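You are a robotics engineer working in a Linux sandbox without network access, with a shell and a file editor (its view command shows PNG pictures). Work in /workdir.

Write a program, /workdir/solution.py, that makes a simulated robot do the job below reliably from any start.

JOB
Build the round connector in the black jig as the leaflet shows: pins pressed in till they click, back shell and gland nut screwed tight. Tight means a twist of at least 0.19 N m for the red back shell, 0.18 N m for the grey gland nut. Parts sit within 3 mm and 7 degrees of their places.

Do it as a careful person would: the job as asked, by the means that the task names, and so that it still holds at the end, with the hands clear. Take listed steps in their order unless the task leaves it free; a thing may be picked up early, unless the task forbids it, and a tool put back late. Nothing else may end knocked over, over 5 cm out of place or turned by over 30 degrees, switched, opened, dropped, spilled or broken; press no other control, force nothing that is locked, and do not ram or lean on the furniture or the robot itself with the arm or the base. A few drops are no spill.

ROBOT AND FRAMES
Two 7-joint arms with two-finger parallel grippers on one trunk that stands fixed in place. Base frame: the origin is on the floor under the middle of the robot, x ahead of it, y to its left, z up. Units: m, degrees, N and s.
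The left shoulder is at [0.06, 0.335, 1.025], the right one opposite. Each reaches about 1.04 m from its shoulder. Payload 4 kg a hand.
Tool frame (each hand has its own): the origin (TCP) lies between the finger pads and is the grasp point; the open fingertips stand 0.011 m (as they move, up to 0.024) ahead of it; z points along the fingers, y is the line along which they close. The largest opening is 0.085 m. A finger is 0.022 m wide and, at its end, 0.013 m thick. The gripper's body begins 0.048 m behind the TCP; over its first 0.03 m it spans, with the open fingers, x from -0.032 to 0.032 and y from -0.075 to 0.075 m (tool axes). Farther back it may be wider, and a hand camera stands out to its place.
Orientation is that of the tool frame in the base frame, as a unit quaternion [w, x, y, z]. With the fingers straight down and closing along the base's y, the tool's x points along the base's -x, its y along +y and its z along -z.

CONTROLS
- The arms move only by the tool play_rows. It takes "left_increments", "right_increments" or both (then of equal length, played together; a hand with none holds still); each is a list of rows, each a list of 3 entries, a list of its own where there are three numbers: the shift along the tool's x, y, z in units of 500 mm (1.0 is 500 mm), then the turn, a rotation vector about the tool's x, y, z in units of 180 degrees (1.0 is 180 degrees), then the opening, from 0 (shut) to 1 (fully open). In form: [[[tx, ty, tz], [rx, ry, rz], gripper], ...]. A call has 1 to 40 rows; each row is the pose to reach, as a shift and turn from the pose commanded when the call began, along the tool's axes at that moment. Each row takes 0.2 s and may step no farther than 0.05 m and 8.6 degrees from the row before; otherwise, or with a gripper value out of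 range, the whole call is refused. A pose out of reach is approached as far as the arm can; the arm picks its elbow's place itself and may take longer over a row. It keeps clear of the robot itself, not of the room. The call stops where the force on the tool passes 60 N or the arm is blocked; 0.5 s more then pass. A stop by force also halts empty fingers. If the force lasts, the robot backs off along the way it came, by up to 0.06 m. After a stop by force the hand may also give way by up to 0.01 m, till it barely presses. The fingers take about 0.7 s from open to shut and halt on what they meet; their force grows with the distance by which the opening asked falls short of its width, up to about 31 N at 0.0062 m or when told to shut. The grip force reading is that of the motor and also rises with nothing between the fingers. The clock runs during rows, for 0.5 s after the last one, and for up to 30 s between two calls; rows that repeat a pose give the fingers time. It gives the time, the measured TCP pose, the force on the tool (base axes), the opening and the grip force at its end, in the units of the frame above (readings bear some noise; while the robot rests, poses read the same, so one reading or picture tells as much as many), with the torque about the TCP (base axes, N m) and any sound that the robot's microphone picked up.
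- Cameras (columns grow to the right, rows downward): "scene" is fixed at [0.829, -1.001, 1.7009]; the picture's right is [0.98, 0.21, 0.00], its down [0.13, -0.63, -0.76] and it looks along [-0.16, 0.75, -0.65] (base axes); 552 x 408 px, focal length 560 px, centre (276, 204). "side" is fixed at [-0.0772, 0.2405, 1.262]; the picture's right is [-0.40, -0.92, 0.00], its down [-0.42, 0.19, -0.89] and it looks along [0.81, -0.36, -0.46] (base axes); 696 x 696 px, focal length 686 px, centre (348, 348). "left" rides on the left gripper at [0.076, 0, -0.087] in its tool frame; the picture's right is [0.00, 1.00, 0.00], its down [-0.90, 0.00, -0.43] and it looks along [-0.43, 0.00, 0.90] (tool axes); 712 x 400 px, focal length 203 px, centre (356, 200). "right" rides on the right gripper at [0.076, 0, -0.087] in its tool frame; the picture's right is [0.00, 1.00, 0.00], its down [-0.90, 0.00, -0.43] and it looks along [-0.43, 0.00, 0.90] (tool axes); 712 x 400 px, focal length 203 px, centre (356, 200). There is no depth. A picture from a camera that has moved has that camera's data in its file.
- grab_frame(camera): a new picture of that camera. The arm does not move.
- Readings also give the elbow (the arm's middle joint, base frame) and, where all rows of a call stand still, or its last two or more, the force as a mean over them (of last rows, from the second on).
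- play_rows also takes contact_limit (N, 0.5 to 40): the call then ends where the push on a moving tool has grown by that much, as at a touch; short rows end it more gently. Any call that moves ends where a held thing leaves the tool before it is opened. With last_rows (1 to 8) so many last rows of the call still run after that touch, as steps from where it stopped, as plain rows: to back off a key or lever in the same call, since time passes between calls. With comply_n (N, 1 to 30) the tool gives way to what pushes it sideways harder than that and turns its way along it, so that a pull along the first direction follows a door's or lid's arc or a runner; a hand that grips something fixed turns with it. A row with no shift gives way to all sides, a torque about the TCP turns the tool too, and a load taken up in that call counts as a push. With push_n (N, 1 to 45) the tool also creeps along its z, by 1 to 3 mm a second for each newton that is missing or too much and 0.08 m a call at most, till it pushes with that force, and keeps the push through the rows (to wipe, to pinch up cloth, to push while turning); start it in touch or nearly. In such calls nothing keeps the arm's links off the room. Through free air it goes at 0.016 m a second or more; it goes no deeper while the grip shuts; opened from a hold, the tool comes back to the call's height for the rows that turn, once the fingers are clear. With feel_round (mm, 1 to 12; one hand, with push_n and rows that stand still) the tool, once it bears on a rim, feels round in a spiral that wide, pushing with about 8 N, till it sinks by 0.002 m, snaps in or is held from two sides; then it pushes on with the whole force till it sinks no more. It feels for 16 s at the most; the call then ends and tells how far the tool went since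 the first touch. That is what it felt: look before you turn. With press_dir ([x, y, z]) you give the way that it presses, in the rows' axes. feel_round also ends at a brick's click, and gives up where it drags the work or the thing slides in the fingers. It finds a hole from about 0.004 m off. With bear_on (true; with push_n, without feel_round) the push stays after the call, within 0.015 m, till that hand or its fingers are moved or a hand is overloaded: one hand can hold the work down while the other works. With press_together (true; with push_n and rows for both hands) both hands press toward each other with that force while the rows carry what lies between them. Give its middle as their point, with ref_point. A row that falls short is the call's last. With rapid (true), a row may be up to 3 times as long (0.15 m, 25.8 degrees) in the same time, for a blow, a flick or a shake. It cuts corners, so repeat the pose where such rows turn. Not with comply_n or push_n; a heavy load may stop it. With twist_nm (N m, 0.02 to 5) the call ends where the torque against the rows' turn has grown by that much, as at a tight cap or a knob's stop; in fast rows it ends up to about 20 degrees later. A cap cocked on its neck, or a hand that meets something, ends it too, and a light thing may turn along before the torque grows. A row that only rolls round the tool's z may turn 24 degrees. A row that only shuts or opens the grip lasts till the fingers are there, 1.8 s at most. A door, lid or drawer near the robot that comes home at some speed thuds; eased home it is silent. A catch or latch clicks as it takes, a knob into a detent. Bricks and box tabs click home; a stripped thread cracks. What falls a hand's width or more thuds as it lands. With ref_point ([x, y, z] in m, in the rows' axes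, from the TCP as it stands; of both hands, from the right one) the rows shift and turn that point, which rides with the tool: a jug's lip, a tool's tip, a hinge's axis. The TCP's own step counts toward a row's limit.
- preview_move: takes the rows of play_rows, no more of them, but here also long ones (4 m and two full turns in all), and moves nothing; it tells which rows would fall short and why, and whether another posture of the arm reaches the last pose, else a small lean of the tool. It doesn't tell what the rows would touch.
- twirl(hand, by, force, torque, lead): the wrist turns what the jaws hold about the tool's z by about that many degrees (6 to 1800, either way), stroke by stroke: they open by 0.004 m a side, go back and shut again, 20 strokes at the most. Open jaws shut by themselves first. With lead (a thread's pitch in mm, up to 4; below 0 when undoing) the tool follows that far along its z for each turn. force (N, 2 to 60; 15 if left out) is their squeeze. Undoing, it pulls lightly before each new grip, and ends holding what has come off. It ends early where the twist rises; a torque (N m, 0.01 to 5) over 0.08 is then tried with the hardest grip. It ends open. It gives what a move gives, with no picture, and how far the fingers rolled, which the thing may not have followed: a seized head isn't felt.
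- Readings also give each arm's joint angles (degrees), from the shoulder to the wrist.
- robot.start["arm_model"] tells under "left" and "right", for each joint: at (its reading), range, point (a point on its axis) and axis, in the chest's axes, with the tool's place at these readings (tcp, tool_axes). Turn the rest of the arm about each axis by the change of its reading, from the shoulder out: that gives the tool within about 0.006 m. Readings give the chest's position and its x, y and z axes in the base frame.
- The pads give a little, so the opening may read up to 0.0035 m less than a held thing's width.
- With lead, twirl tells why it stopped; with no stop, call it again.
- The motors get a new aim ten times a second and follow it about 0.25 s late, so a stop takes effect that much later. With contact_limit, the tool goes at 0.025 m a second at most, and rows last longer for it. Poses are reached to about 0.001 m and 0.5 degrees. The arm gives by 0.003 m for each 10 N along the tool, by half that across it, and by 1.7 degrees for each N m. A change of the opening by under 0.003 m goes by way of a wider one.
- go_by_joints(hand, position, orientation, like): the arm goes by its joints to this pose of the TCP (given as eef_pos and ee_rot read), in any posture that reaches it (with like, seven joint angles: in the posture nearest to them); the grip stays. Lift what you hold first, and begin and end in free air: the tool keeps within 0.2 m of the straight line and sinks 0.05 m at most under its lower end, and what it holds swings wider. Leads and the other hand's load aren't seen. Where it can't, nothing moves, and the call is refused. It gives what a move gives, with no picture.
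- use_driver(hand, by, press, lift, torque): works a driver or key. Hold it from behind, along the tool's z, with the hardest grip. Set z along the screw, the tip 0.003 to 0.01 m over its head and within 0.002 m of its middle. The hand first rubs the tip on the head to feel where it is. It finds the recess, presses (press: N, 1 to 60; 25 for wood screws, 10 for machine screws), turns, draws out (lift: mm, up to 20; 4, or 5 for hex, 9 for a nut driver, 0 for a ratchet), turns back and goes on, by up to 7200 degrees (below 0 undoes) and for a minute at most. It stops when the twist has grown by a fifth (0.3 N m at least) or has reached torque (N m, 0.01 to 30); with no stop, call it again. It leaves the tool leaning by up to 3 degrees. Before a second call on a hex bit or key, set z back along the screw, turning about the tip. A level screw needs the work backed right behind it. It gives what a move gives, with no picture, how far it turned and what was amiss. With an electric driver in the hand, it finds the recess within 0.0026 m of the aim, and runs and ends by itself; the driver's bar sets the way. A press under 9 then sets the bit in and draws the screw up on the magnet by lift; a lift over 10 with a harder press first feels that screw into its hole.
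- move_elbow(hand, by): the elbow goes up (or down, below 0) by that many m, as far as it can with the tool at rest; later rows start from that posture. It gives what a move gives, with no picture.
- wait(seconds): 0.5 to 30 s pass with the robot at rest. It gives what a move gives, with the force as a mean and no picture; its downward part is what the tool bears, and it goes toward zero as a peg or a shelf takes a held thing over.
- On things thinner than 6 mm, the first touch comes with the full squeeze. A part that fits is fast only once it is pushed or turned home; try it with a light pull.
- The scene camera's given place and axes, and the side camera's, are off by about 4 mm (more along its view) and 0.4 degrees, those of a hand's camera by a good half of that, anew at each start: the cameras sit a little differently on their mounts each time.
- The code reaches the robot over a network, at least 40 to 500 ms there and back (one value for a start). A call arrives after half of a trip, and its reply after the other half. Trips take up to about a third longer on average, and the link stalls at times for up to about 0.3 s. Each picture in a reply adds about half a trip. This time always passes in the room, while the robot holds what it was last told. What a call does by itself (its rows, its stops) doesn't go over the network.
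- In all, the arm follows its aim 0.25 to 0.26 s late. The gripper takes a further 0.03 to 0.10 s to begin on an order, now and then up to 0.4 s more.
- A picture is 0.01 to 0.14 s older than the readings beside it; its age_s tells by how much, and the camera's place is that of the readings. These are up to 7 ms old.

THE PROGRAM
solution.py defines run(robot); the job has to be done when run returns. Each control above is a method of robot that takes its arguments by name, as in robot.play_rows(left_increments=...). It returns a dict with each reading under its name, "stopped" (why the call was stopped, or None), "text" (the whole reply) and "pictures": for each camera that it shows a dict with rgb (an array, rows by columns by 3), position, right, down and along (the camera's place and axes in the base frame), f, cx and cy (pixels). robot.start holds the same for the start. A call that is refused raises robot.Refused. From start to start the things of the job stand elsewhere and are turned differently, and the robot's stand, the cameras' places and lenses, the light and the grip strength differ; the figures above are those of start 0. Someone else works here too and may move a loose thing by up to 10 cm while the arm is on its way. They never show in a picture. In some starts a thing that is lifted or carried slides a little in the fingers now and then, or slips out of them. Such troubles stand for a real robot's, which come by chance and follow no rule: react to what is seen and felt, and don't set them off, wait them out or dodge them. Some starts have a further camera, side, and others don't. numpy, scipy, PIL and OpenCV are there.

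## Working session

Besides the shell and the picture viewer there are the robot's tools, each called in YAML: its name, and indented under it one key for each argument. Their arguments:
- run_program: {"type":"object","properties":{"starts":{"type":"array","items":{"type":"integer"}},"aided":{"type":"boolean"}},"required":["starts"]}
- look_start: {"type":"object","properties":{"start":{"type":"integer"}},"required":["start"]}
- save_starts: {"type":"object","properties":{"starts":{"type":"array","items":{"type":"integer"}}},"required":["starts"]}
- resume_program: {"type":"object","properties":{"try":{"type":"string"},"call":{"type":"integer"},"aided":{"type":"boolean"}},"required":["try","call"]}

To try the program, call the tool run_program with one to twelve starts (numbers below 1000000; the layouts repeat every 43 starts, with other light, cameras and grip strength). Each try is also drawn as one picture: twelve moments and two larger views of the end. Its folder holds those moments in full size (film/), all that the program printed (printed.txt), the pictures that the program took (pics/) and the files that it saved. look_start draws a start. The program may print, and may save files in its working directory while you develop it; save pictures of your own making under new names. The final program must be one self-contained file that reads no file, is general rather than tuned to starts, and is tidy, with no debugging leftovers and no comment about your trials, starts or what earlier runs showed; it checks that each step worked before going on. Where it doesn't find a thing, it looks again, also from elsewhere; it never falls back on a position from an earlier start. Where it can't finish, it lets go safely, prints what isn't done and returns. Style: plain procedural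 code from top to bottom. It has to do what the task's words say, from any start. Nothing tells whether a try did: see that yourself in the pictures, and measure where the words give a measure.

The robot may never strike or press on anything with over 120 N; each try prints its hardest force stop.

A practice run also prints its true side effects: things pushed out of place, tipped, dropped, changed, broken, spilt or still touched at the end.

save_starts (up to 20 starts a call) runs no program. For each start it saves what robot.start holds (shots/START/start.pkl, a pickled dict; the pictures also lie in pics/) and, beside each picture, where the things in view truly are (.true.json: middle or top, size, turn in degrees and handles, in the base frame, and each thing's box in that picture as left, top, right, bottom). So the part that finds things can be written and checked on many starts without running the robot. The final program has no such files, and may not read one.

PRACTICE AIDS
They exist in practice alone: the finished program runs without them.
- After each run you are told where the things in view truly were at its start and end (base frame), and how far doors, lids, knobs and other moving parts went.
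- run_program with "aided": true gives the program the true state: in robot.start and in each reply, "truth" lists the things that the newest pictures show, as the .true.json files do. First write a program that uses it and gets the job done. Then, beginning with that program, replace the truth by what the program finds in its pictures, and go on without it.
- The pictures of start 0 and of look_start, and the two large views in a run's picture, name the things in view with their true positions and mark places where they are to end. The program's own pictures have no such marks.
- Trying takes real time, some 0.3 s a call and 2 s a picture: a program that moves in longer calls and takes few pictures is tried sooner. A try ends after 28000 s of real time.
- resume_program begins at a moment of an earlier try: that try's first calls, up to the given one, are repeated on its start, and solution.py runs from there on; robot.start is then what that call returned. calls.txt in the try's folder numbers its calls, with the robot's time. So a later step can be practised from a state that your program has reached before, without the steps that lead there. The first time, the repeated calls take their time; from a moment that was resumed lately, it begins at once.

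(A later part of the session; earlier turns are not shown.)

```bash
cd /workdir && cat src/f_find.py src/g_hand.py
```

```text
# ---------------------------------------------------------------- keeping track of the things

LOOSE = ("back", "insert", "spacer", "ring", "shell", "nut", "seal")
RACKED = {"earth": 0.0, "brass 1": -0.068, "brass 2": -0.034, "brass 3": 0.034, "brass 4": 0.068}  # along the rack
IN_RACK = {"earth": 0.004, "brass": 0.007}  # height of a racked pin's foot


def covers(name, place):
    """The things near enough to hide a part of this one at that place."""
    return [("slab" if other == "rack" else kind_of(other), pose) for other, pose in S["things"].items()
            if other != name and (kind_of(other) in BODIES and apart(pose, place) < 0.1 or other == "rack" and in_rack(place))]


def in_rack(place):
    return (np.abs(carry(np.linalg.inv(S["things"]["rack"]), place[:3, 3])[:2]) < (0.085, 0.016)).all()


def seek(name, views, near=None, radius=0.5, yaws=(0.0,), cell=0.0025):
    """The free spot on the bench that looks most like this thing, and its score."""
    centre = (S["outline"][0] if near is None else near)[:2, 3]
    plan = floor_plan(centre, [radius + 0.09] * 2, cell)
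    X = plan["points"] + (S["bench"] + 0.005) * UP
    allowed = (inside_bench(X) > 0) & (np.linalg.norm(X[..., :2] - centre, axis=-1) < radius)
    allowed &= gaps(X, (name, "rack") if name in RACKED else (name,) + tuple(RACKED)) > 0.008
    return best_spot(plan, views, kind_of(name), allowed, yaws)


def find_rack(views):
    """The rack with its pins, by the green one in its middle."""
    for name in ("rack",) + tuple(RACKED):
        S["things"].pop(name, None)
    earth = seek("earth", views)[0]
    rack = seek("rack", views, earth, 0.004, range(0, 180, 2))[0]
    S["things"]["rack"] = rack = frame(earth[:3, 3], rack[:3, :3])
    for name, x in RACKED.items():
        S["things"][name] = rack @ frame((x, 0, IN_RACK[kind_of(name)]))


def survey(views):
    """Find everything on the bench, roughly."""
    S["outline"] = bench_outline(views)
    jig = S["things"].get("jig")
    S["things"] = {}
    S["things"]["leaflet"] = seek("leaflet", views, yaws=range(-180, 1, 3), cell=0.005)[0]
    S["things"]["jig"] = seek("jig", views)[0] if jig is None else jig
    find_rack(views)
    for name in LOOSE:
        S["things"][name] = seek(name, views)[0]


def look_from(hand, target, roll, height, low=-0.15):
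    """A hand camera's view of a point: the TCP that high above it, the point that low in the picture."""
    T = tool_pose((0, 0, 0), bearing(target - shoulder(hand)) + 168 * SIDE[hand] + roll)
    eye = (T @ CAMERA)[:3]
    ray = eye[:, 2] + low * eye[:, 1]
    poses = [within_reach(hand, shifted(T, target - eye[:, 3] + ray * (height + extra + eye[2, 3]) / ray[2]))
             for extra in (0, 0.02, 0.04, 0.07, 0.11, 0.16, 0.22)]
    poses += [within_reach(hand, shifted(poses[-1], -back * along(bearing(target - shoulder(hand))))) for back in (0.05, 0.1, 0.2, 0.3)]
    S["opening"][hand] = FULL_OPENING
    travel(hand, max(poses, key=lambda T: min(room_at(hand, T), 0.025)), within=0.05)
    return snap(hand)


def feel_height(hand):
    """The bench's height, by a light touch of the shut fingertips on the jig's rim."""
    jig = S["things"]["jig"]
    rims = [tool_pose(carry(jig, 0.04 * along(side) + (0.03 + fingertip(0)) * UP), heading(tool(hand)))
            for side in range(0, 360, 90)]
    T = min(rims, key=lambda T: trouble_at(hand, T, 0.015, 0, ("jig",)))
    S["opening"][hand] = 0.0
    travel(hand, shifted(T, 0.015 * UP))
    if not lower(hand, shifted(T, -0.012 * UP), 3):
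        raise Trouble("the jig is not where the pictures put it")
    stay(hand, 3, push_n=3)
    height = tool(hand)[2, 3] - fingertip(0) - 0.03
    rise(hand, 0.02)
    return height


def calibrate(hand):
    """Look at the jig from several sides. This fixes the camera's seat, and the first time the jig's pose too."""
    use(hand)
    first = not S["calibrated"]
    spread = (0.01, 0.01, 0.02, 0.01, 0.01, 10) if first else (1e-5, 1e-5, 1e-5, 0.01, 0.01, 0.01)
    views, reaches = [], (8, 6, 4, 3, 2, 1.5, 1.5)
    sense = 1 if wrist_roll(hand, tool(hand)) > 0 else -1
    for roll, height, low in ((120, 0.11, -0.15), (100, 0.05, 0), (10, 0.05, 0.1), (0, 0.05, -0.5), (-100, 0.05, 0))[not first:]:
        jig = S["things"]["jig"]
        views.append(look_from(hand, jig[:3, 3] + 0.03 * UP, sense * roll, height + 0.08 * len(S["built"][:1]), low))
        if first and len(views) == 1:
            jig = seek("jig", views, jig, 0.04)[0]
            jig = max((measure("jig", shifted(jig, dz * UP), views, any_yaw=True, spread=spread)
                       for dz in (-0.01, 0, 0.01)), key=lambda entry: entry[1])[0]
        jig, quality = fit("jig", jig, views, spread, covers=covers("jig", jig), mount=len(views) > first, reaches=reaches)
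        S["things"]["jig"], S["bench"] = jig, jig[2, 3]
    if first and quality > 0.6:
        S["bench"] = feel_height(hand)
        S["things"]["jig"], quality = fit("jig", shifted(jig, (S["bench"] - jig[2, 3]) * UP), views, STANDING,
                                          mount=True, reaches=reaches)
    if quality > 0.6:
        S["calibrated"].append(hand)
    else:
        S["mount"][hand] = np.zeros(6)
    return views


def look_round(hand, point):
    """Close views of a point from above and from three sides."""
    sense = 1 if wrist_roll(hand, tool(hand)) > 0 else -1
    return [look_from(hand, point, sense * roll, 0.06, low=low) for roll, low in ((120, 0.3), (0, 0.3), (0, -0.4), (-120, 0.3))]


def look_for(name, view):
    """Measure a part in this view, at its last place or near it. Tells whether it was found."""
    kind, last = kind_of(name), S["things"][name]
    for radius in (0.015, 0.13):
        spot, score = seek(name, [view], last, radius, cell=0.0015)
        S["things"][name] = spot = frame(np.r_[spot[:2, 3], last[2, 3]], last[:3, :3])
        pose, quality = measure(kind, spot, [view], any_yaw=True, covers=covers(name, spot))
        if quality > 0.5 and score > 0.25 and top_up(name, pose, [view]):
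            S["things"][name] = pose
            return True
    S["things"][name] = last
    return False


def notice_moves(view):
    """Follow loose parts that this view shows to have left their places."""
    for name in LOOSE:
        if name in S["built"] or name not in S["things"]:
            continue
        last = S["things"][name]
        uv = project(view, carry(last, EDGES[name][:, :3] * 0.85))
        if sample(view["clear"], uv).min() > 0.99 and sample(colour_maps(view)["bench"], uv).mean() > 0.7:
            spot, score = seek(name, [view], last, 0.12)
            if score > 0.5:
                S["things"][name] = frame(spot[:3, 3], last[:3, :3])

# ---------------------------------------------------------------- picking up

# The width where the fingers grip, and the height of the fingertips above the foot.
GRIPS = {"shell": (.050, .028), "insert": (.045, .016), "earth": (.011, .054), "brass": (.010, .051),
         "spacer": (.045, .0025), "back": (.059, .025), "seal": (.022, .014), "ring": (.030, .0025), "nut": (.041, .006)}
# What a part goes on, and how far its foot ends above that thing's foot.
SEATS = {"shell": ("jig", .004), "insert": ("shell", .026), "earth": ("insert", -.020), "brass": ("insert", -.017),
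         "spacer": ("insert", .026), "back": ("shell", .026), "seal": ("back", .064), "ring": ("seal", .012),
         "nut": ("ring", -.010)}
# How far above its seat a part can first touch, and where a thread begins.
ENTRY = {"shell": .022, "insert": .012, "earth": .046, "brass": .043, "spacer": .020, "back": .046,
         "seal": .012, "ring": .010, "nut": .022}
THREAD = {"back": .0063, "nut": .0045}
PRESSED = ("insert", "earth", "brass", "seal", "ring")
PIN_HOLES = {"earth": 0, "brass 1": 1, "brass 2": 2, "brass 3": 3, "brass 4": 4}
PITCH = {"back": 2.0, "nut": 1.5}  # mm
TWIST = 0.32  # N m, well over the least that counts as tight
SPARE = 0.014  # of the opening over a part's width


def seat_of(name):
    """Where a part is to end, by the measured poses of what is built."""
    base, height = SEATS[kind_of(name)]
    below = S["things"][base] if base == "jig" or base in S["built"] else seat_of(base)
    return upright(below[:3, 3], heading(below)) @ frame(HOLES[PIN_HOLES.get(name, 0)] * (name in PIN_HOLES) + height * UP)


def outward(pin):
    """The direction from the connector's middle to this pin's hole."""
    return heading(seat_of(pin)) + bearing(HOLES[PIN_HOLES[pin]])


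def grasp_pose(kind, part, yaw, lean):
    """The tool's pose for a standing part; a leaning finger takes it with its lowest corner."""
    width, low = GRIPS[kind]
    T = tool_pose((0, 0, 0), yaw, lean)
    corner = carry(part, low * UP) + along(yaw) * 0.011 * (1 - lean / 55)
    return shifted(T, corner - carry(T, np.array([-0.011, 0, fingertip(width)])))


def trouble_at(hand, T, rise, width, skip):
    """How awkward it is to come down to T from that high above it; more so where that was tried before."""
    cost = max(strain(hand, T), strain(hand, shifted(T, rise * UP)))
    for share in (0.85, 0.7, 0.55, 0.4, 0.2) if abs(leaning(T)) > 20 else ():
        cost += 0.3 * ramp(abs(wrist_roll(hand, T)), 70, 130)
        if cost < np.inf and strain(hand, within_reach(hand, tool_pose(T[:3, 3], heading(T), share * leaning(T)))) > 1.5:
            cost = np.inf
    if cost < np.inf:
        gap = min(room(hand_balls(hand, shifted(T, k * rise * UP), width), skip) for k in (0, 1))
        cost += 2 * ramp(gap, 0.022, 0.004) ** 2 + 2000 * max(0, 0.004 - gap)
        cost += 2 * sum(apart(T, tried) < 0.015 and T[:3, 0] @ tried[:3, 0] > 0.96 for tried in S["tried"])
    return cost


def roll_between(hand, A, B):
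    return abs(wrist_roll(hand, A) - wrist_roll(hand, B)) / 360


def best_place(hand, name, held, start):
    """The cost and the tool's pose of the best way to seat a part that is held like this."""
    kind = kind_of(name)
    seat, back = seat_of(name), np.linalg.inv(held)
    skip = set(S["built"]) | {name, "jig"}
    options = [(np.inf, None)]
    for yaw in range(0, 360, PERIOD.get(kind, 15)):
        T = seat @ upright((0, 0, 0), yaw) @ back
        cost = trouble_at(hand, T, ENTRY[kind] + 0.005, GRIPS[kind][0] + SPARE, skip)
        if name in RACKED:
            cost += abs(wrap(heading(T) - outward(name), 180)) / 180
        options.append((cost + roll_between(hand, start, T), T))
    return min(options, key=lambda option: option[0])


def lowest_corner(T, width):
    return carry(T, box_corners((-0.011, 0.011), [0], [fingertip(width)]))[:, 2].min()


def headroom(name, T):
    """How far the tool has to rise from T for its fingers to clear this part."""
    return heights(kind_of(name), S["things"][name])[1] - lowest_corner(T, GRIPS[kind_of(name)][0])


def ready_height(name):
    """How far above its grasp the hand takes the last look at a standing part."""
    kind = kind_of(name)
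    return 0.055 if name in RACKED else height_of(kind) - GRIPS[kind][1] + 0.025


def on_bench(name, pose):
    """Whether a part at this pose reaches down to the bench."""
    return heights(kind_of(name), pose)[0] < S["bench"] + 0.0045 and apart(pose, S["things"]["jig"]) > 0.02


def touching(name):
    """This part and the things that it lies on or in."""
    pose = S["things"][name]
    if on_bench(name, pose) or name in RACKED and pose[2, 3] < S["bench"] + 0.01:
        return [name]
    balls = part_balls(name, pose)
    return [name] + [thing for thing in S["built"] + ["jig", "rack"] if room(balls, set(S["things"]) - {thing}) < 0.002]


def grasps(hand, name, part, leans):
    """The ways to take a standing part, cheapest first."""
    kind, skip = kind_of(name), touching(name)
    options = []
    for lean in leans:
        for yaw in range(0, 360, 15):
            T = grasp_pose(kind, part, yaw, lean)
            cost = trouble_at(hand, T, ready_height(name), GRIPS[kind][0] + SPARE, skip)
            if cost < np.inf and not (kind == "insert" and abs(wrap(yaw - heading(part), 180)) < 45):
                options.append((cost + lean / 25 + roll_between(hand, tool(hand), T), T))
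    return sorted(options, key=lambda option: option[0])


def direct_grasp(name, part):
    """The cost and the pose of the best grasp from which the building hand can seat this part."""
    hand, kind = S["builder"], kind_of(name)
    best = (np.inf, None)
    for cost, T in grasps(hand, name, part, (0, 8, 16) if name in RACKED else (0,)):
        if cost < best[0]:
            cost += best_place(hand, name, np.linalg.inv(T) @ part, T)[0]
            best = min(best, (cost, T), key=lambda option: option[0])
    return best


def choose_grasp(name, at_work=None):
    """Hand and pose for taking a part, and whether it has to be brought nearer first. A hand at work keeps it if it can."""
    part = S["things"][name]
    cost, T = direct_grasp(name, part)
    options = [(cost, S["builder"], T, False)]
    if (cost > 3.0 or at_work == other(S["builder"])) and name in LOOSE:
        for hand in HANDS:
            options += [(3.0 + cost + (hand != S["builder"]), hand, T, True)
                        for cost, T in grasps(hand, name, part, range(0, 51, 10))[:1]]
    cost, hand, T, fetch = min(options, key=lambda option: option[0] - 3 * (option[1] == at_work))
    if cost == np.inf:
        raise Trouble("the %s is out of reach" % name)
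    return hand, T, fetch


def lower(hand, T, limit):
    """Go to T slowly, and stop at a touch. Tells whether something was touched."""
    return bool(glide(hand, [T], stride=0.005, contact_limit=limit))


def rise(hand, height, stride=0.02):
    glide(hand, [shifted(tool(hand), height * UP)], stride=stride, rest=1)


def gripping():
    held = S["held"]
    return bool(held) and S["now"][held["hand"] + "_width"] > held["width"] - 0.004


def check_grip():
    if not gripping():
        raise Trouble("the %s slipped out of the fingers" % S["held"]["name"])


def reach_for(hand, name, T, width):
    """Lower the open fingers round a part that has just been measured, where it is that wide."""
    S["opening"][hand] = min(width + SPARE, FULL_OPENING)
    above = shifted(T, (headroom(name, T) + 0.006) * UP)
    glide(hand, [shifted(above, max(0, tool(hand)[2, 3] - above[2, 3]) * UP), above], stride=0.025, rest=1)
    settle(hand, above, 0.001)
    if lower(hand, T, 5) and tool(hand)[2, 3] - T[2, 3] > 0.002:
        raise Trouble("the fingers met something beside the %s" % name)
    settle(hand, T, 0.0005)


def grip(hand, name, width):
    """Shut the fingers on a part and lift it."""
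    part = S["things"][name]
    found = set_opening(hand, 0)
    if not 0.8 * width - 0.002 < found < 1.1 * width + 0.002:
        raise Trouble("the fingers missed the %s" % name)
    back = np.linalg.inv(tool(hand))
    pads = carry(back @ part, UP * carry(np.linalg.inv(part) @ tool(hand), (fingertip(width) - 0.005) * UP)[2])
    pivot = frame(pads * (1, 0, 1), back[:3, :3] @ part[:3, :3] @ turn("z", heading(np.linalg.inv(part) @ tool(hand))))
    S["held"] = {"name": name, "hand": hand, "width": found, "pivot": pivot, "home": part,
                 "pose": shifted(back @ part, (0, -pads[1], 0)), "spread": GRIPPED if tilt_of(part) < 0.5 else LOOSELY}
    rise(hand, 0.055 if name in RACKED and tilt_of(part) < 20 else 0.02)


GRIPPED = (0.0007, 0.0003, 0.0005, 0.3, 0.7, 1.0)
LOOSELY = (0.0012, 0.0004, 0.0012, 1.0, 3.0, 2.0)
SLID = (0.0008, 0.0004, 0.006, 0.6, 2.5, 2.0)


def in_hand(view):
    """The held part's pose by this view. It may have slid down between the fingers and tipped a little."""
    held = S["held"]
    kind = kind_of(held["name"])
    guess, pivot = view["tool"] @ held["pose"], view["tool"] @ held["pivot"]
    spin = np.r_[np.ones(5), 1.0 if kind in PERIOD else 0.001]
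    pose, quality = fit(kind, guess, [view], held["spread"] * spin, pivot, reaches=(2.5, 2, 1.5))
    tipped = [pivot @ frame(R=turn("y", tip)) @ np.linalg.inv(pivot) @ guess for tip in (-4, -2, 0, 2, 4)]
    for start in scan(kind, tipped, np.outer(np.arange(-0.012, 0.0061, 0.0005), pivot[:3, 2]), [view])[:2]:
        slid, better = fit(kind, guess, [view], SLID * spin, pivot, start=start, reaches=(2.5, 2, 1.5))
        if better > quality + 0.1 and abs(offset(guess, slid)[0][2]) > 0.0015:
            pose, quality = slid, better
    return pose, quality


def look_at_held():
    held = S["held"]
    check_grip()
    view = snap(held["hand"])
    pose, quality = in_hand(view)
    held["pose"] = np.linalg.inv(view["tool"]) @ pose
    return quality


def let_go(hand, clear):
    """Open the fingers and draw them up by that much."""
    held, S["held"] = S["held"], None
    S["things"][held["name"]] = tool(hand) @ held["pose"]
    set_opening(hand, held["width"] + SPARE)
    rise(hand, clear)


def resting(kind, R):
    """The pose of a part that is turned like this and rests on a level top, its middle over the origin."""
    pose = frame(-R @ UP * height_of(kind) / 2, R)
    return shifted(pose, -heights(kind, pose)[0] * UP)


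def free_spots(hand, name, rest):
    """The tool's poses for laying the held part on the bench like rest, in easy reach: good ones, unlike each other."""
    kind, back, width = kind_of(name), rest @ np.linalg.inv(S["held"]["pose"]), S["held"]["width"]
    X = floor_plan(S["outline"][0][:2, 3], (0.5, 0.5), 0.025)["points"].reshape(-1, 3) + S["bench"] * UP
    gap = np.minimum(gaps(X + 0.005 * UP, (name,)), inside_bench(X) - 0.04) - max(width, height_of(kind)) / 2
    arm = X + (WRIST + 0.05) * UP - shoulder(S["builder"])
    lying = np.sin(np.radians(tilt_of(rest)))
    costs = (4 * ramp(gap, 0.07 + 0.05 * lying, 0.0) ** 2 + 40 * np.maximum(0, np.abs(np.linalg.norm(arm, axis=1) - 0.53) - 0.13)
             + np.linalg.norm(X - S["things"]["jig"][:3, 3], axis=1) + np.linalg.norm(X - tool(hand)[:3, 3], axis=1))
    options, least = [], 12.0
    for k in np.argsort(costs):
        if gap[k] > 0.006 and costs[k] < least + 1.5:
            for place in (upright(X[k], yaw) for yaw in range(0, 360, 20)):
                T = place @ back
                cost = (costs[k] + trouble_at(hand, T, 0.04, width + SPARE, (name,)) + roll_between(hand, tool(hand), T)
                        + 1.5 * ((place @ rest)[:3, 2] @ along(bearing(arm[k]))) ** 2)
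                options, least = options + [(cost, T)], min(least, cost)
    chosen = []
    for cost, T in sorted(options, key=lambda option: option[0]):
        if cost < least + 5 and len(chosen) < 12 and not any(close_to(T, known, 0.08, 30) for known in chosen):
            chosen.append(T)
    return chosen


def lay(hand, T, height):
    """Carry the held part to that height above this pose of the tool, and let it down until it bears."""
    name, place = S["held"]["name"], T @ S["held"]["pose"]
    travel(hand, shifted(T, height * UP))
    check_grip()
    lower(hand, shifted(T, -0.012 * UP), 3)
    let_go(hand, height_of(kind_of(name)) + 0.01)
    S["things"][name] = place


def set_down(hand, name, rest):
    """Lay the held part on a free spot of the bench."""
    for T in free_spots(hand, name, rest):
        height = 0.012 + max(0, S["bench"] - lowest_corner(T, S["held"]["width"]))
        if reachable(hand, shifted(T, height * UP)):
            S["tried"].append(T)
            return lay(hand, T, height)
    raise Trouble("there is no free spot for the %s" % name)
```

```bash
cd /workdir && cat src/h_mend.py
```

```text
# ---------------------------------------------------------------- mending a fall

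# Where the fingers can take a fallen part: its width there, and the height above its foot.
WAISTS = {"shell": [(.060, .024)], "insert": [(.045, .018)], "spacer": [(.045, .007)], "back": [(.059, .032)],
          "seal": [(.022, .014)], "ring": [(.030, .007)], "nut": [(.041, .011)],
          "earth": [(.011, .057), (.0075, .030), (.0075, .009)], "brass": [(.010, .054), (.006, .028), (.006, .009)]}
TWO_WAY = ("spacer", "seal", "ring")  # alike at both ends
COLOURS = {"shell": ["grey"], "insert": ["orange"], "earth": ["green", "yellow"], "brass": ["yellow"], "spacer": ["paper"],
           "back": ["red"], "seal": ["black"], "ring": ["yellow"], "nut": ["grey"]}
SURE = 0.5  # a fit that ends a search
DULL = {"grey", "paper", "black"}  # colours that any thing may show


def hull_points(name, pose):
    """Points that enclose a thing, with a little to spare."""
    points = [box_corners((-a, a), (-b, b), (0, h)) for a, b, h in np.reshape(BLOCKS.get(name, []), (-1, 3)) + 0.003]
    points += [[(r + 0.004) * along(a) + z * UP for a in range(0, 360, 30) for z in (bottom, top + 0.002)]
               for r, bottom, top in BODIES.get(kind_of(name), ())]
    if name == "leaflet":
        points += [box_corners((-0.22, 0.22), [y], [z]) for y, z in ((-0.105, 0), (0.06, 0.275), (0.16, 0))]
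    return carry(pose, np.vstack(points))


def own_colour(name, view):
    return np.max([colour_maps(view)[colour] for colour in COLOURS[kind_of(name)]], axis=0)


def lookalikes(name):
    """Hulls of the other things that have this part's colour, the dot on the jig among them."""
    colours = set(COLOURS[kind_of(name)])
    hulls = [hull_points(thing, pose) for thing, pose in S["things"].items()
             if thing != name and (thing == "leaflet" or colours & set(COLOURS.get(kind_of(thing), ())))]
    return hulls + [carry(S["things"]["jig"], box_corners((-0.042, -0.028), (-0.042, -0.028), [0.031]))] * ("yellow" in colours)


def outside(view, hulls):
    """The pixels that show neither the hand nor any of these hulls."""
    free = view["clear"].copy()
    for points in hulls:
        cv2.fillConvexPoly(free, cv2.convexHull(np.clip(project(view, points), -5000, 5000).astype(np.int32)), 0.0)
    return free


def colour_share(name, pose, views):
    """The share of a part's edges that have its colour on one side, where no lookalike is."""
    shown, count = 0.0, 0.0
    for view in views:
        rows = outline("fallen " + kind_of(name), pose, view, covers(name, pose))
        if len(rows):
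            uv, n = normals(view, pose, rows)
            free = sample(outside(view, lookalikes(name)), uv)
            shown += free @ sample(own_colour(name, view), uv + np.multiply.outer((-2, 2), n)).max(0)
            count += max(free.sum(), 0.5 * len(rows))
    return shown / max(count, 1)


def evidence(name, views, X):
    """How well the views agree that this part's colour is at these points, where nothing else accounts for it."""
    dull = COLOURS[kind_of(name)][0] in DULL
    hulls = [hull_points(thing, pose) for thing, pose in S["things"].items() if thing != name] if dull else lookalikes(name)
    total, weights = -1.0, 0.01
    for view in views:
        uv, eye = project(view, X), camera_pose(view)[:3, 3]
        behind = eye + (X - eye) * (eye[2] - S["bench"]) / np.maximum(eye[2] - X[..., 2:], 1e-3)
        weight = sample(outside(view, hulls), uv) * ((inside_bench(behind) > 0.005) | (not dull))
        total, weights = total + weight * (3 * sample(own_colour(name, view), uv) - 2), weights + weight
    return np.maximum(total / weights, 0).astype(np.float32)


def sightings(name, views, near, radius):
    """The places round near where the views show something that may be this part's middle, likeliest first."""
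    kind, cell = kind_of(name), 0.0025
    size = max(height_of(kind), 2 * BODIES[kind][0][0])
    plan = floor_plan(near, (radius, radius), cell)["points"]
    X = np.array([plan + (S["bench"] + z) * UP for z in np.arange(0.003, 0.16, 0.004)])
    found = evidence(name, views, X.reshape(-1, *plan.shape[1:])).reshape(X.shape[:-1]) * (inside_bench(plan) > 0)
    spread = size / 3 / np.array([0.004, cell, cell])
    score, places = gaussian_filter(found, spread, mode="constant"), []
    for _ in range(3):
        if score.max() < 0.0004:
            break
        place = peak = X[np.unravel_index(score.argmax(), score.shape)]
        for _ in range(3):
            weight = found * (np.linalg.norm(X - place, axis=-1) < 0.7 * size)
            place = np.tensordot(weight, X, 3) / (weight.sum() + 1e-9)
        if all(np.linalg.norm(place - known) > size / 2 for known in places):
            places.append(place)
        score[:, np.linalg.norm(plan[..., :2] - peak[:2], axis=-1) < size] = 0
    return places


def measure_fallen(name, views, middle):
    """The pose of a part that lies anyhow about this point, on the bench or on something, and how well it fits."""
    kind, model = kind_of(name), "fallen " + kind_of(name)
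    centre, hiding = frame(height_of(kind) / 2 * UP), covers(name, frame(middle))

    def refine(pose):
        spread = (0.01, 0.01, 0.01, 15, 15, 10 if kind in PERIOD else 0.01)
        return fit(model, pose, views, spread, pose @ centre, hiding, reaches=(6, 4, 3, 2, 1.5, 1.5))

    def merit(entry):
        pose, quality = entry
        as_laid = tilt_of(S["things"][name]) > 12 and pose[:3, 2] @ S["things"][name][:3, 2] > 0.8
        return quality + 0.1 * as_laid + (0.2 * ring_share(pose, views) if name == "insert" else 0)

    def best_of(tilts, step, level, span, rises):
        poses = [resting(kind, turn("z", yaw) @ turn("y", tilt)) for tilt in tilts for yaw in range(0, 360, step)]
        poses = [shifted(pose, (*middle[:2], max(S["bench"], level - (pose @ centre)[2, 3]))) for pose in poses]
        steps, starts = np.arange(-span, span + 1e-6, 0.003), []
        for pose in scan(model, poses, box_corners(steps, steps, rises), views, hiding, blur=2.0):
            if len(starts) < 4 and all(pose[:3, 2] @ start[:3, 2] < 0.9 for start in starts):
                starts.append(pose)
        return list(map(refine, starts))

    fits = best_of((0, 75, 90, 105, 180), 6, 0, 0.027, [0])
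    fits += best_of(range(0, 181, 15), 15, middle[2] - 0.012, 0.009, (0, 0.004, 0.008, 0.012))
    rough = max(fits, key=lambda entry: entry[1], default=(frame(middle), 0))[0] @ centre
    for flip in (0, 180):
        poses = [rough @ frame(R=turn("y", flip) @ turn("z", spin)) @ np.linalg.inv(centre)
                 for spin in range(0, PERIOD.get(kind, 1), 5)]
        fits += map(refine, scan(model, poses, np.outer(np.arange(-0.008, 0.0081, 0.001), rough[:3, 2]), views, hiding)[:3])
    return max(fits, key=merit, default=(rough, 0.0))


def settled(name, pose, views):
    """A measured pose, made exact where the part rests on the bench on an end or on its side."""
    kind = kind_of(name)
    if kind in TWO_WAY and tilt_of(pose) > 90:
        pose = pose @ frame(height_of(kind) * UP, turn("y", 180))
    if not on_bench(name, pose):
        return pose
    tilt = min((0, 88 if name in RACKED else 90, 180), key=lambda tilt: abs(tilt - tilt_of(pose)))
    swing = tilt - tilt_of(pose) if abs(tilt - tilt_of(pose)) < 8 else 0
    R = Rotation.from_rotvec(swing * along(bearing(pose[:3, 2]) + 90), degrees=True).as_matrix() @ pose[:3, :3]
    middle = np.r_[carry(pose, height_of(kind) / 2 * UP)[:2], S["bench"]]
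    return fit("fallen " + kind, shifted(resting(kind, R), middle), views, STANDING, frame(middle), covers(name, pose))[0]


def stands(name):
    """Whether a part is known to stand upright on the bench or in the rack."""
    pose = S["things"][name]
    return tilt_of(pose) < 0.5 and pose[2, 3] < S["bench"] + (0.008 if name in RACKED else 0.001)


def in_seat(name):
    """Whether a part is known to sit in its seat, if not yet pressed or screwed home."""
    kind, pose, seat = kind_of(name), S["things"][name], seat_of(name)
    top = height_of(kind) * UP
    miss = carry(pose, top) - carry(seat, top)
    proud = ENTRY[kind] - 0.004 if kind in PRESSED else THREAD.get(kind, 0) + 0.002
    return (np.hypot(*miss[:2]) < 0.005 and tilt_of(pose) < 15 and -0.004 < miss[2] < proud
            and abs(wrap(heading(pose) - heading(seat), PERIOD.get(kind, 1))) < 8)


def touch_top(hand, name, height):
    """Let the shut fingertips down on a part's seat from that height; on a pin their edge, which so misses its neighbours.

    Returns the tool's pose for a part that is home.
    """
    top = carry(seat_of(name), (height_of(kind_of(name)) + fingertip(0)) * UP)
    if name in RACKED:
        poses = [tool_pose(top + 0.0075 * along(outward(name)), outward(name) + yaw) for yaw in (-15, 0, 15, 165, 180, 195)]
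    else:
        poses = [tool_pose(top, heading(tool(hand)) + yaw) for yaw in range(0, 360, 30)]
    T = min(poses, key=lambda T: trouble_at(hand, T, height, 0, S["built"] + [name, "jig"]) + roll_between(hand, T, tool(hand)))
    S["opening"][hand] = 0.0
    travel(hand, shifted(T, height * UP), rest=1)
    settle(hand, shifted(T, height * UP), 0.0008)
    lower(hand, shifted(T, -0.005 * UP), 3)
    return T


def feel_for(pin):
    """Whether a pin has fallen into its hole."""
    hand = S["builder"]
    use(hand)
    proud = -touch_top(hand, pin, 0.055)[2, 3] + tool(hand)[2, 3]
    rise(hand, 0.06 - proud)
    if -0.003 < proud < 0.008:
        S["things"][pin] = seat_of(pin)
    return -0.003 < proud < 0.008


def viewer(point):
    """The hand that is to look at this point, made ready."""
    spans = {hand: np.linalg.norm((point - shoulder(hand))[:2]) for hand in HANDS}
    hand = S["builder"] if spans[S["builder"]] < max(0.74, min(spans.values()) + 0.08) else other(S["builder"])
    use(hand)
    if hand not in S["calibrated"]:
        calibrate(hand)
    return hand


def can_rest(name, pose):
    """Whether a part can rest like this: about its seat, on the bench or on a thing, and not inside one."""
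    kind, seat = kind_of(name), seat_of(name)
    low = heights(kind, pose)[0]
    if apart(pose, seat) < 0.01 and -0.004 < low - seat[2, 3] < ENTRY[kind] + 0.005:
        return True
    return (low > S["bench"] - 0.008 and gaps(carry(pose, WAISTS[kind][0][1] * UP), [name]) > -0.002
            and (on_bench(name, pose) or room(part_balls(name, pose), [name]) < 0.003))


def examine(name, point):
    """Look closely for a part round this point. Returns how well it fits, and its pose."""
    views = look_round(viewer(point), point)
    pose, quality = measure_fallen(name, views, (sightings(name, views, point, 0.04) + [point])[0])
    if quality < 0.33 or colour_share(name, pose, views) < 0.45 or not can_rest(name, pose):
        return 0.0, None
    return quality, settled(name, pose, views)


def search(name):
    """Find a part again, however it lies: at its last place, in its seat, round about, then all over the bench."""
    last, lift, best = S["things"][name], height_of(kind_of(name)) / 2 * UP, (0.0, None)
    if name in RACKED and in_rack(last):
        S["things"][name] = upright(np.r_[last[:2, 3], S["bench"] + IN_RACK[kind_of(name)]], 0)
    if stands(name) and look_for(name, look_from(viewer(last[:3, 3]), carry(S["things"][name], lift), 0, 0.11)):
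        return
    if apart(last, seat_of(name)) < 0.04:
        if name in RACKED and feel_for(name):
            return
        best = examine(name, carry(seat_of(name), lift))
    elif tilt_of(last) > 12:
        best = examine(name, carry(last, lift))
    bench, half = S["outline"]
    corners = carry(bench, box_corners((-half[0] / 2, half[0] / 2), (-half[1] / 2, half[1] / 2), [0]))
    for near in [np.r_[last[:2, 3], S["bench"]], *corners]:
        if best[0] < SURE:
            hand = viewer(near)
            sense = 1 if wrist_roll(hand, tool(hand)) > 0 else -1
            views = [look_from(hand, near, sense * roll, 0.22, 0.0) for roll in (120, 40, -40, -120)]
            for point in sightings(name, views, near, 0.28):
                if best[0] < SURE and (not best[0] or np.linalg.norm(point - carry(best[1], lift)) > 0.03):
                    best = max(best, examine(name, point), key=lambda entry: entry[0])
        if best[0]:
            S["things"][name] = best[1]
            return
    raise Trouble("the %s is nowhere to be seen" % name)


def finger_pose(name, waist, width, yaw, lean, edge=0.0):
    """The tool's pose with the pads, that far off their middle, at this height of a fallen part, but no lower than it lies."""
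    part, T = S["things"][name], tool_pose((0, 0, 0), yaw, lean)
    T = shifted(T, carry(part, waist * UP) - carry(T, np.array([edge, 0, fingertip(width) - 0.007])))
    return shifted(T, max(0, heights(kind_of(name), part)[0] + 0.001 - lowest_corner(T, width)) * UP)


def ranked(name, holds):
    """These holds on a fallen part, each with each hand that can come down to it, cheapest first."""
    skip, options = touching(name), []
    for hold in holds:
        for hand in HANDS:
            cost = trouble_at(hand, hold["start"], 0.04, hold["width"] + SPARE, skip) + (hand != S["builder"])
            options.append(dict(hold, hand=hand, cost=hold["cost"] + cost))
    return sorted((option for option in options if option["cost"] < 25), key=lambda option: option["cost"])


def side_holds(name, tilts):
    """Holds across a fallen part from which a swing of the hand gives it one of these tilts."""
    kind, part = kind_of(name), S["things"][name]
    if 12 < tilt_of(part) < 168:
        yaws = bearing(part[:3, 2]) + np.array([0, 180])
    else:
        yaws = heading(part) + np.arange(0, 360, 90 if kind == "shell" else 15)
    holds = []
    for yaw in yaws:
        now = np.degrees(np.arctan2(part[:3, 2] @ along(yaw), part[2, 2]))
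        for swing in {wrap(side * tilt - now) for tilt in tilts for side in (1, -1)}:
            rest = resting(kind, turn("y", swing) @ turn("z", -yaw) @ part[:3, :3])
            for lean in (lean for lean in range(-40, 81, 10) if -42 < lean + swing < 85):
                effort = (lean / 50) ** 2 * (3 if name in RACKED else 1) + ((lean + swing) / 60) ** 2
                for k, (width, waist) in enumerate(WAISTS[kind][:1 if 0 in tilts else None]):
                    T = finger_pose(name, waist, width, yaw, lean, -np.clip(lean / 2000, -0.009, 0.009) * (k > 0))
                    holds.append({"cost": effort + k / 2, "start": T, "end": T, "width": width, "rest": rest})
    return holds


def end_holds(name):
    """Holds on the two ends of a pin that lies along a wall: the fingers come down beside it and slide up to the wall."""
    kind, part, holds = kind_of(name), S["things"][name], []
    for askew in (-14, -7, 0, 7, 14) if name in RACKED and 80 < tilt_of(part) < 100 else ():
        for yaw in bearing(part[:3, 2]) + askew + np.array([90, 270]):
            for lean in (-8, 0, 8):
                T = finger_pose(name, height_of(kind) / 2, height_of(kind), yaw, lean)
                holds += [{"cost": 4 + abs(askew) / 14 + (aside / 0.008) ** 2, "start": shifted(T, aside * along(yaw)),
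                           "end": T, "width": height_of(kind), "rest": resting(kind, part[:3, :3])}
                          for aside in (-0.018, -0.012, -0.006, 0, 0.006, 0.012, 0.018)]
    return holds


def pick_fallen(name, hold, *further):
    """Take a part by this hold if the arm can go there and on through the further poses. Tells whether it could."""
    hand, T = hold["hand"], hold["start"]
    use(hand)
    S["opening"][hand] = min(hold["width"] + SPARE, FULL_OPENING)
    above = shifted(T, (headroom(name, T) + 0.015) * UP)
    if not reachable(hand, above, T, *further):
        return False
    S["tried"].append(T)
    travel(hand, above)
    reach_for(hand, name, T, hold["width"])
    if apart(T, hold["end"]) > 0.001 and glide(hand, [hold["end"]], stride=0.001, contact_limit=2):
        glide(hand, [shifted(tool(hand), 0.05 * (T - hold["end"])[:3, 3])], rest=1)
    grip(hand, name, hold["width"])
    return True


def pick_fallen_pin(name):
    """Take a lying pin so that the building hand can seat it. Tells whether there was a way."""
    options = []
    for hold in ranked(name, side_holds(name, [0])):
        if hold["hand"] == S["builder"]:
            cost, seated = best_place(S["builder"], name, np.linalg.inv(hold["end"]) @ S["things"][name], hold["end"])
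            options.append((hold["cost"] + cost, hold, seated))
    return any(pick_fallen(name, hold, shifted(hold["end"], 0.08 * UP), shifted(seated, 0.06 * UP), seated)
               for cost, hold, seated in sorted(options, key=lambda option: option[0]) if cost < 8)


def turn_over(name):
    """Stand a fallen part up on the bench, or else lay it where that is easier."""
    standing = [] if name in RACKED else ranked(name, side_holds(name, [0, 180] if name in TWO_WAY else [0]))
    lying = ranked(name, side_holds(name, [88 if name in RACKED else 90]) + end_holds(name))
    for hold in [hold for hold in standing[:8] if hold["cost"] < 6] + lying[:12]:
        if pick_fallen(name, hold):
            set_down(hold["hand"], name, hold["rest"])
            break
    else:
        raise Trouble("the %s lies where the fingers cannot take it" % name)
    if name in TWO_WAY and tilt_of(S["things"][name]) > 170:
        S["things"][name] = S["things"][name] @ frame(height_of(name) * UP, turn("y", 180))
    search(name)


def make_safe():
    """After a mishap: put back what is still held, open the fingers and draw them up."""
    hand, held = S["busy"], S["held"]
    if gripping():
        try:
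            lay(hand, held["home"] @ np.linalg.inv(held["pose"]), 0.055 if held["name"] in RACKED else 0.015)
        except Trouble:
            if gripping():
                lower(hand, shifted(tool(hand), -0.2 * UP), 3)
    if S["held"]:
        let_go(hand, 0.01)
    elif S["opening"][hand] == 0:
        set_opening(hand, S["now"][hand + "_width"] + SPARE)
    rise(hand, 0.05)
```

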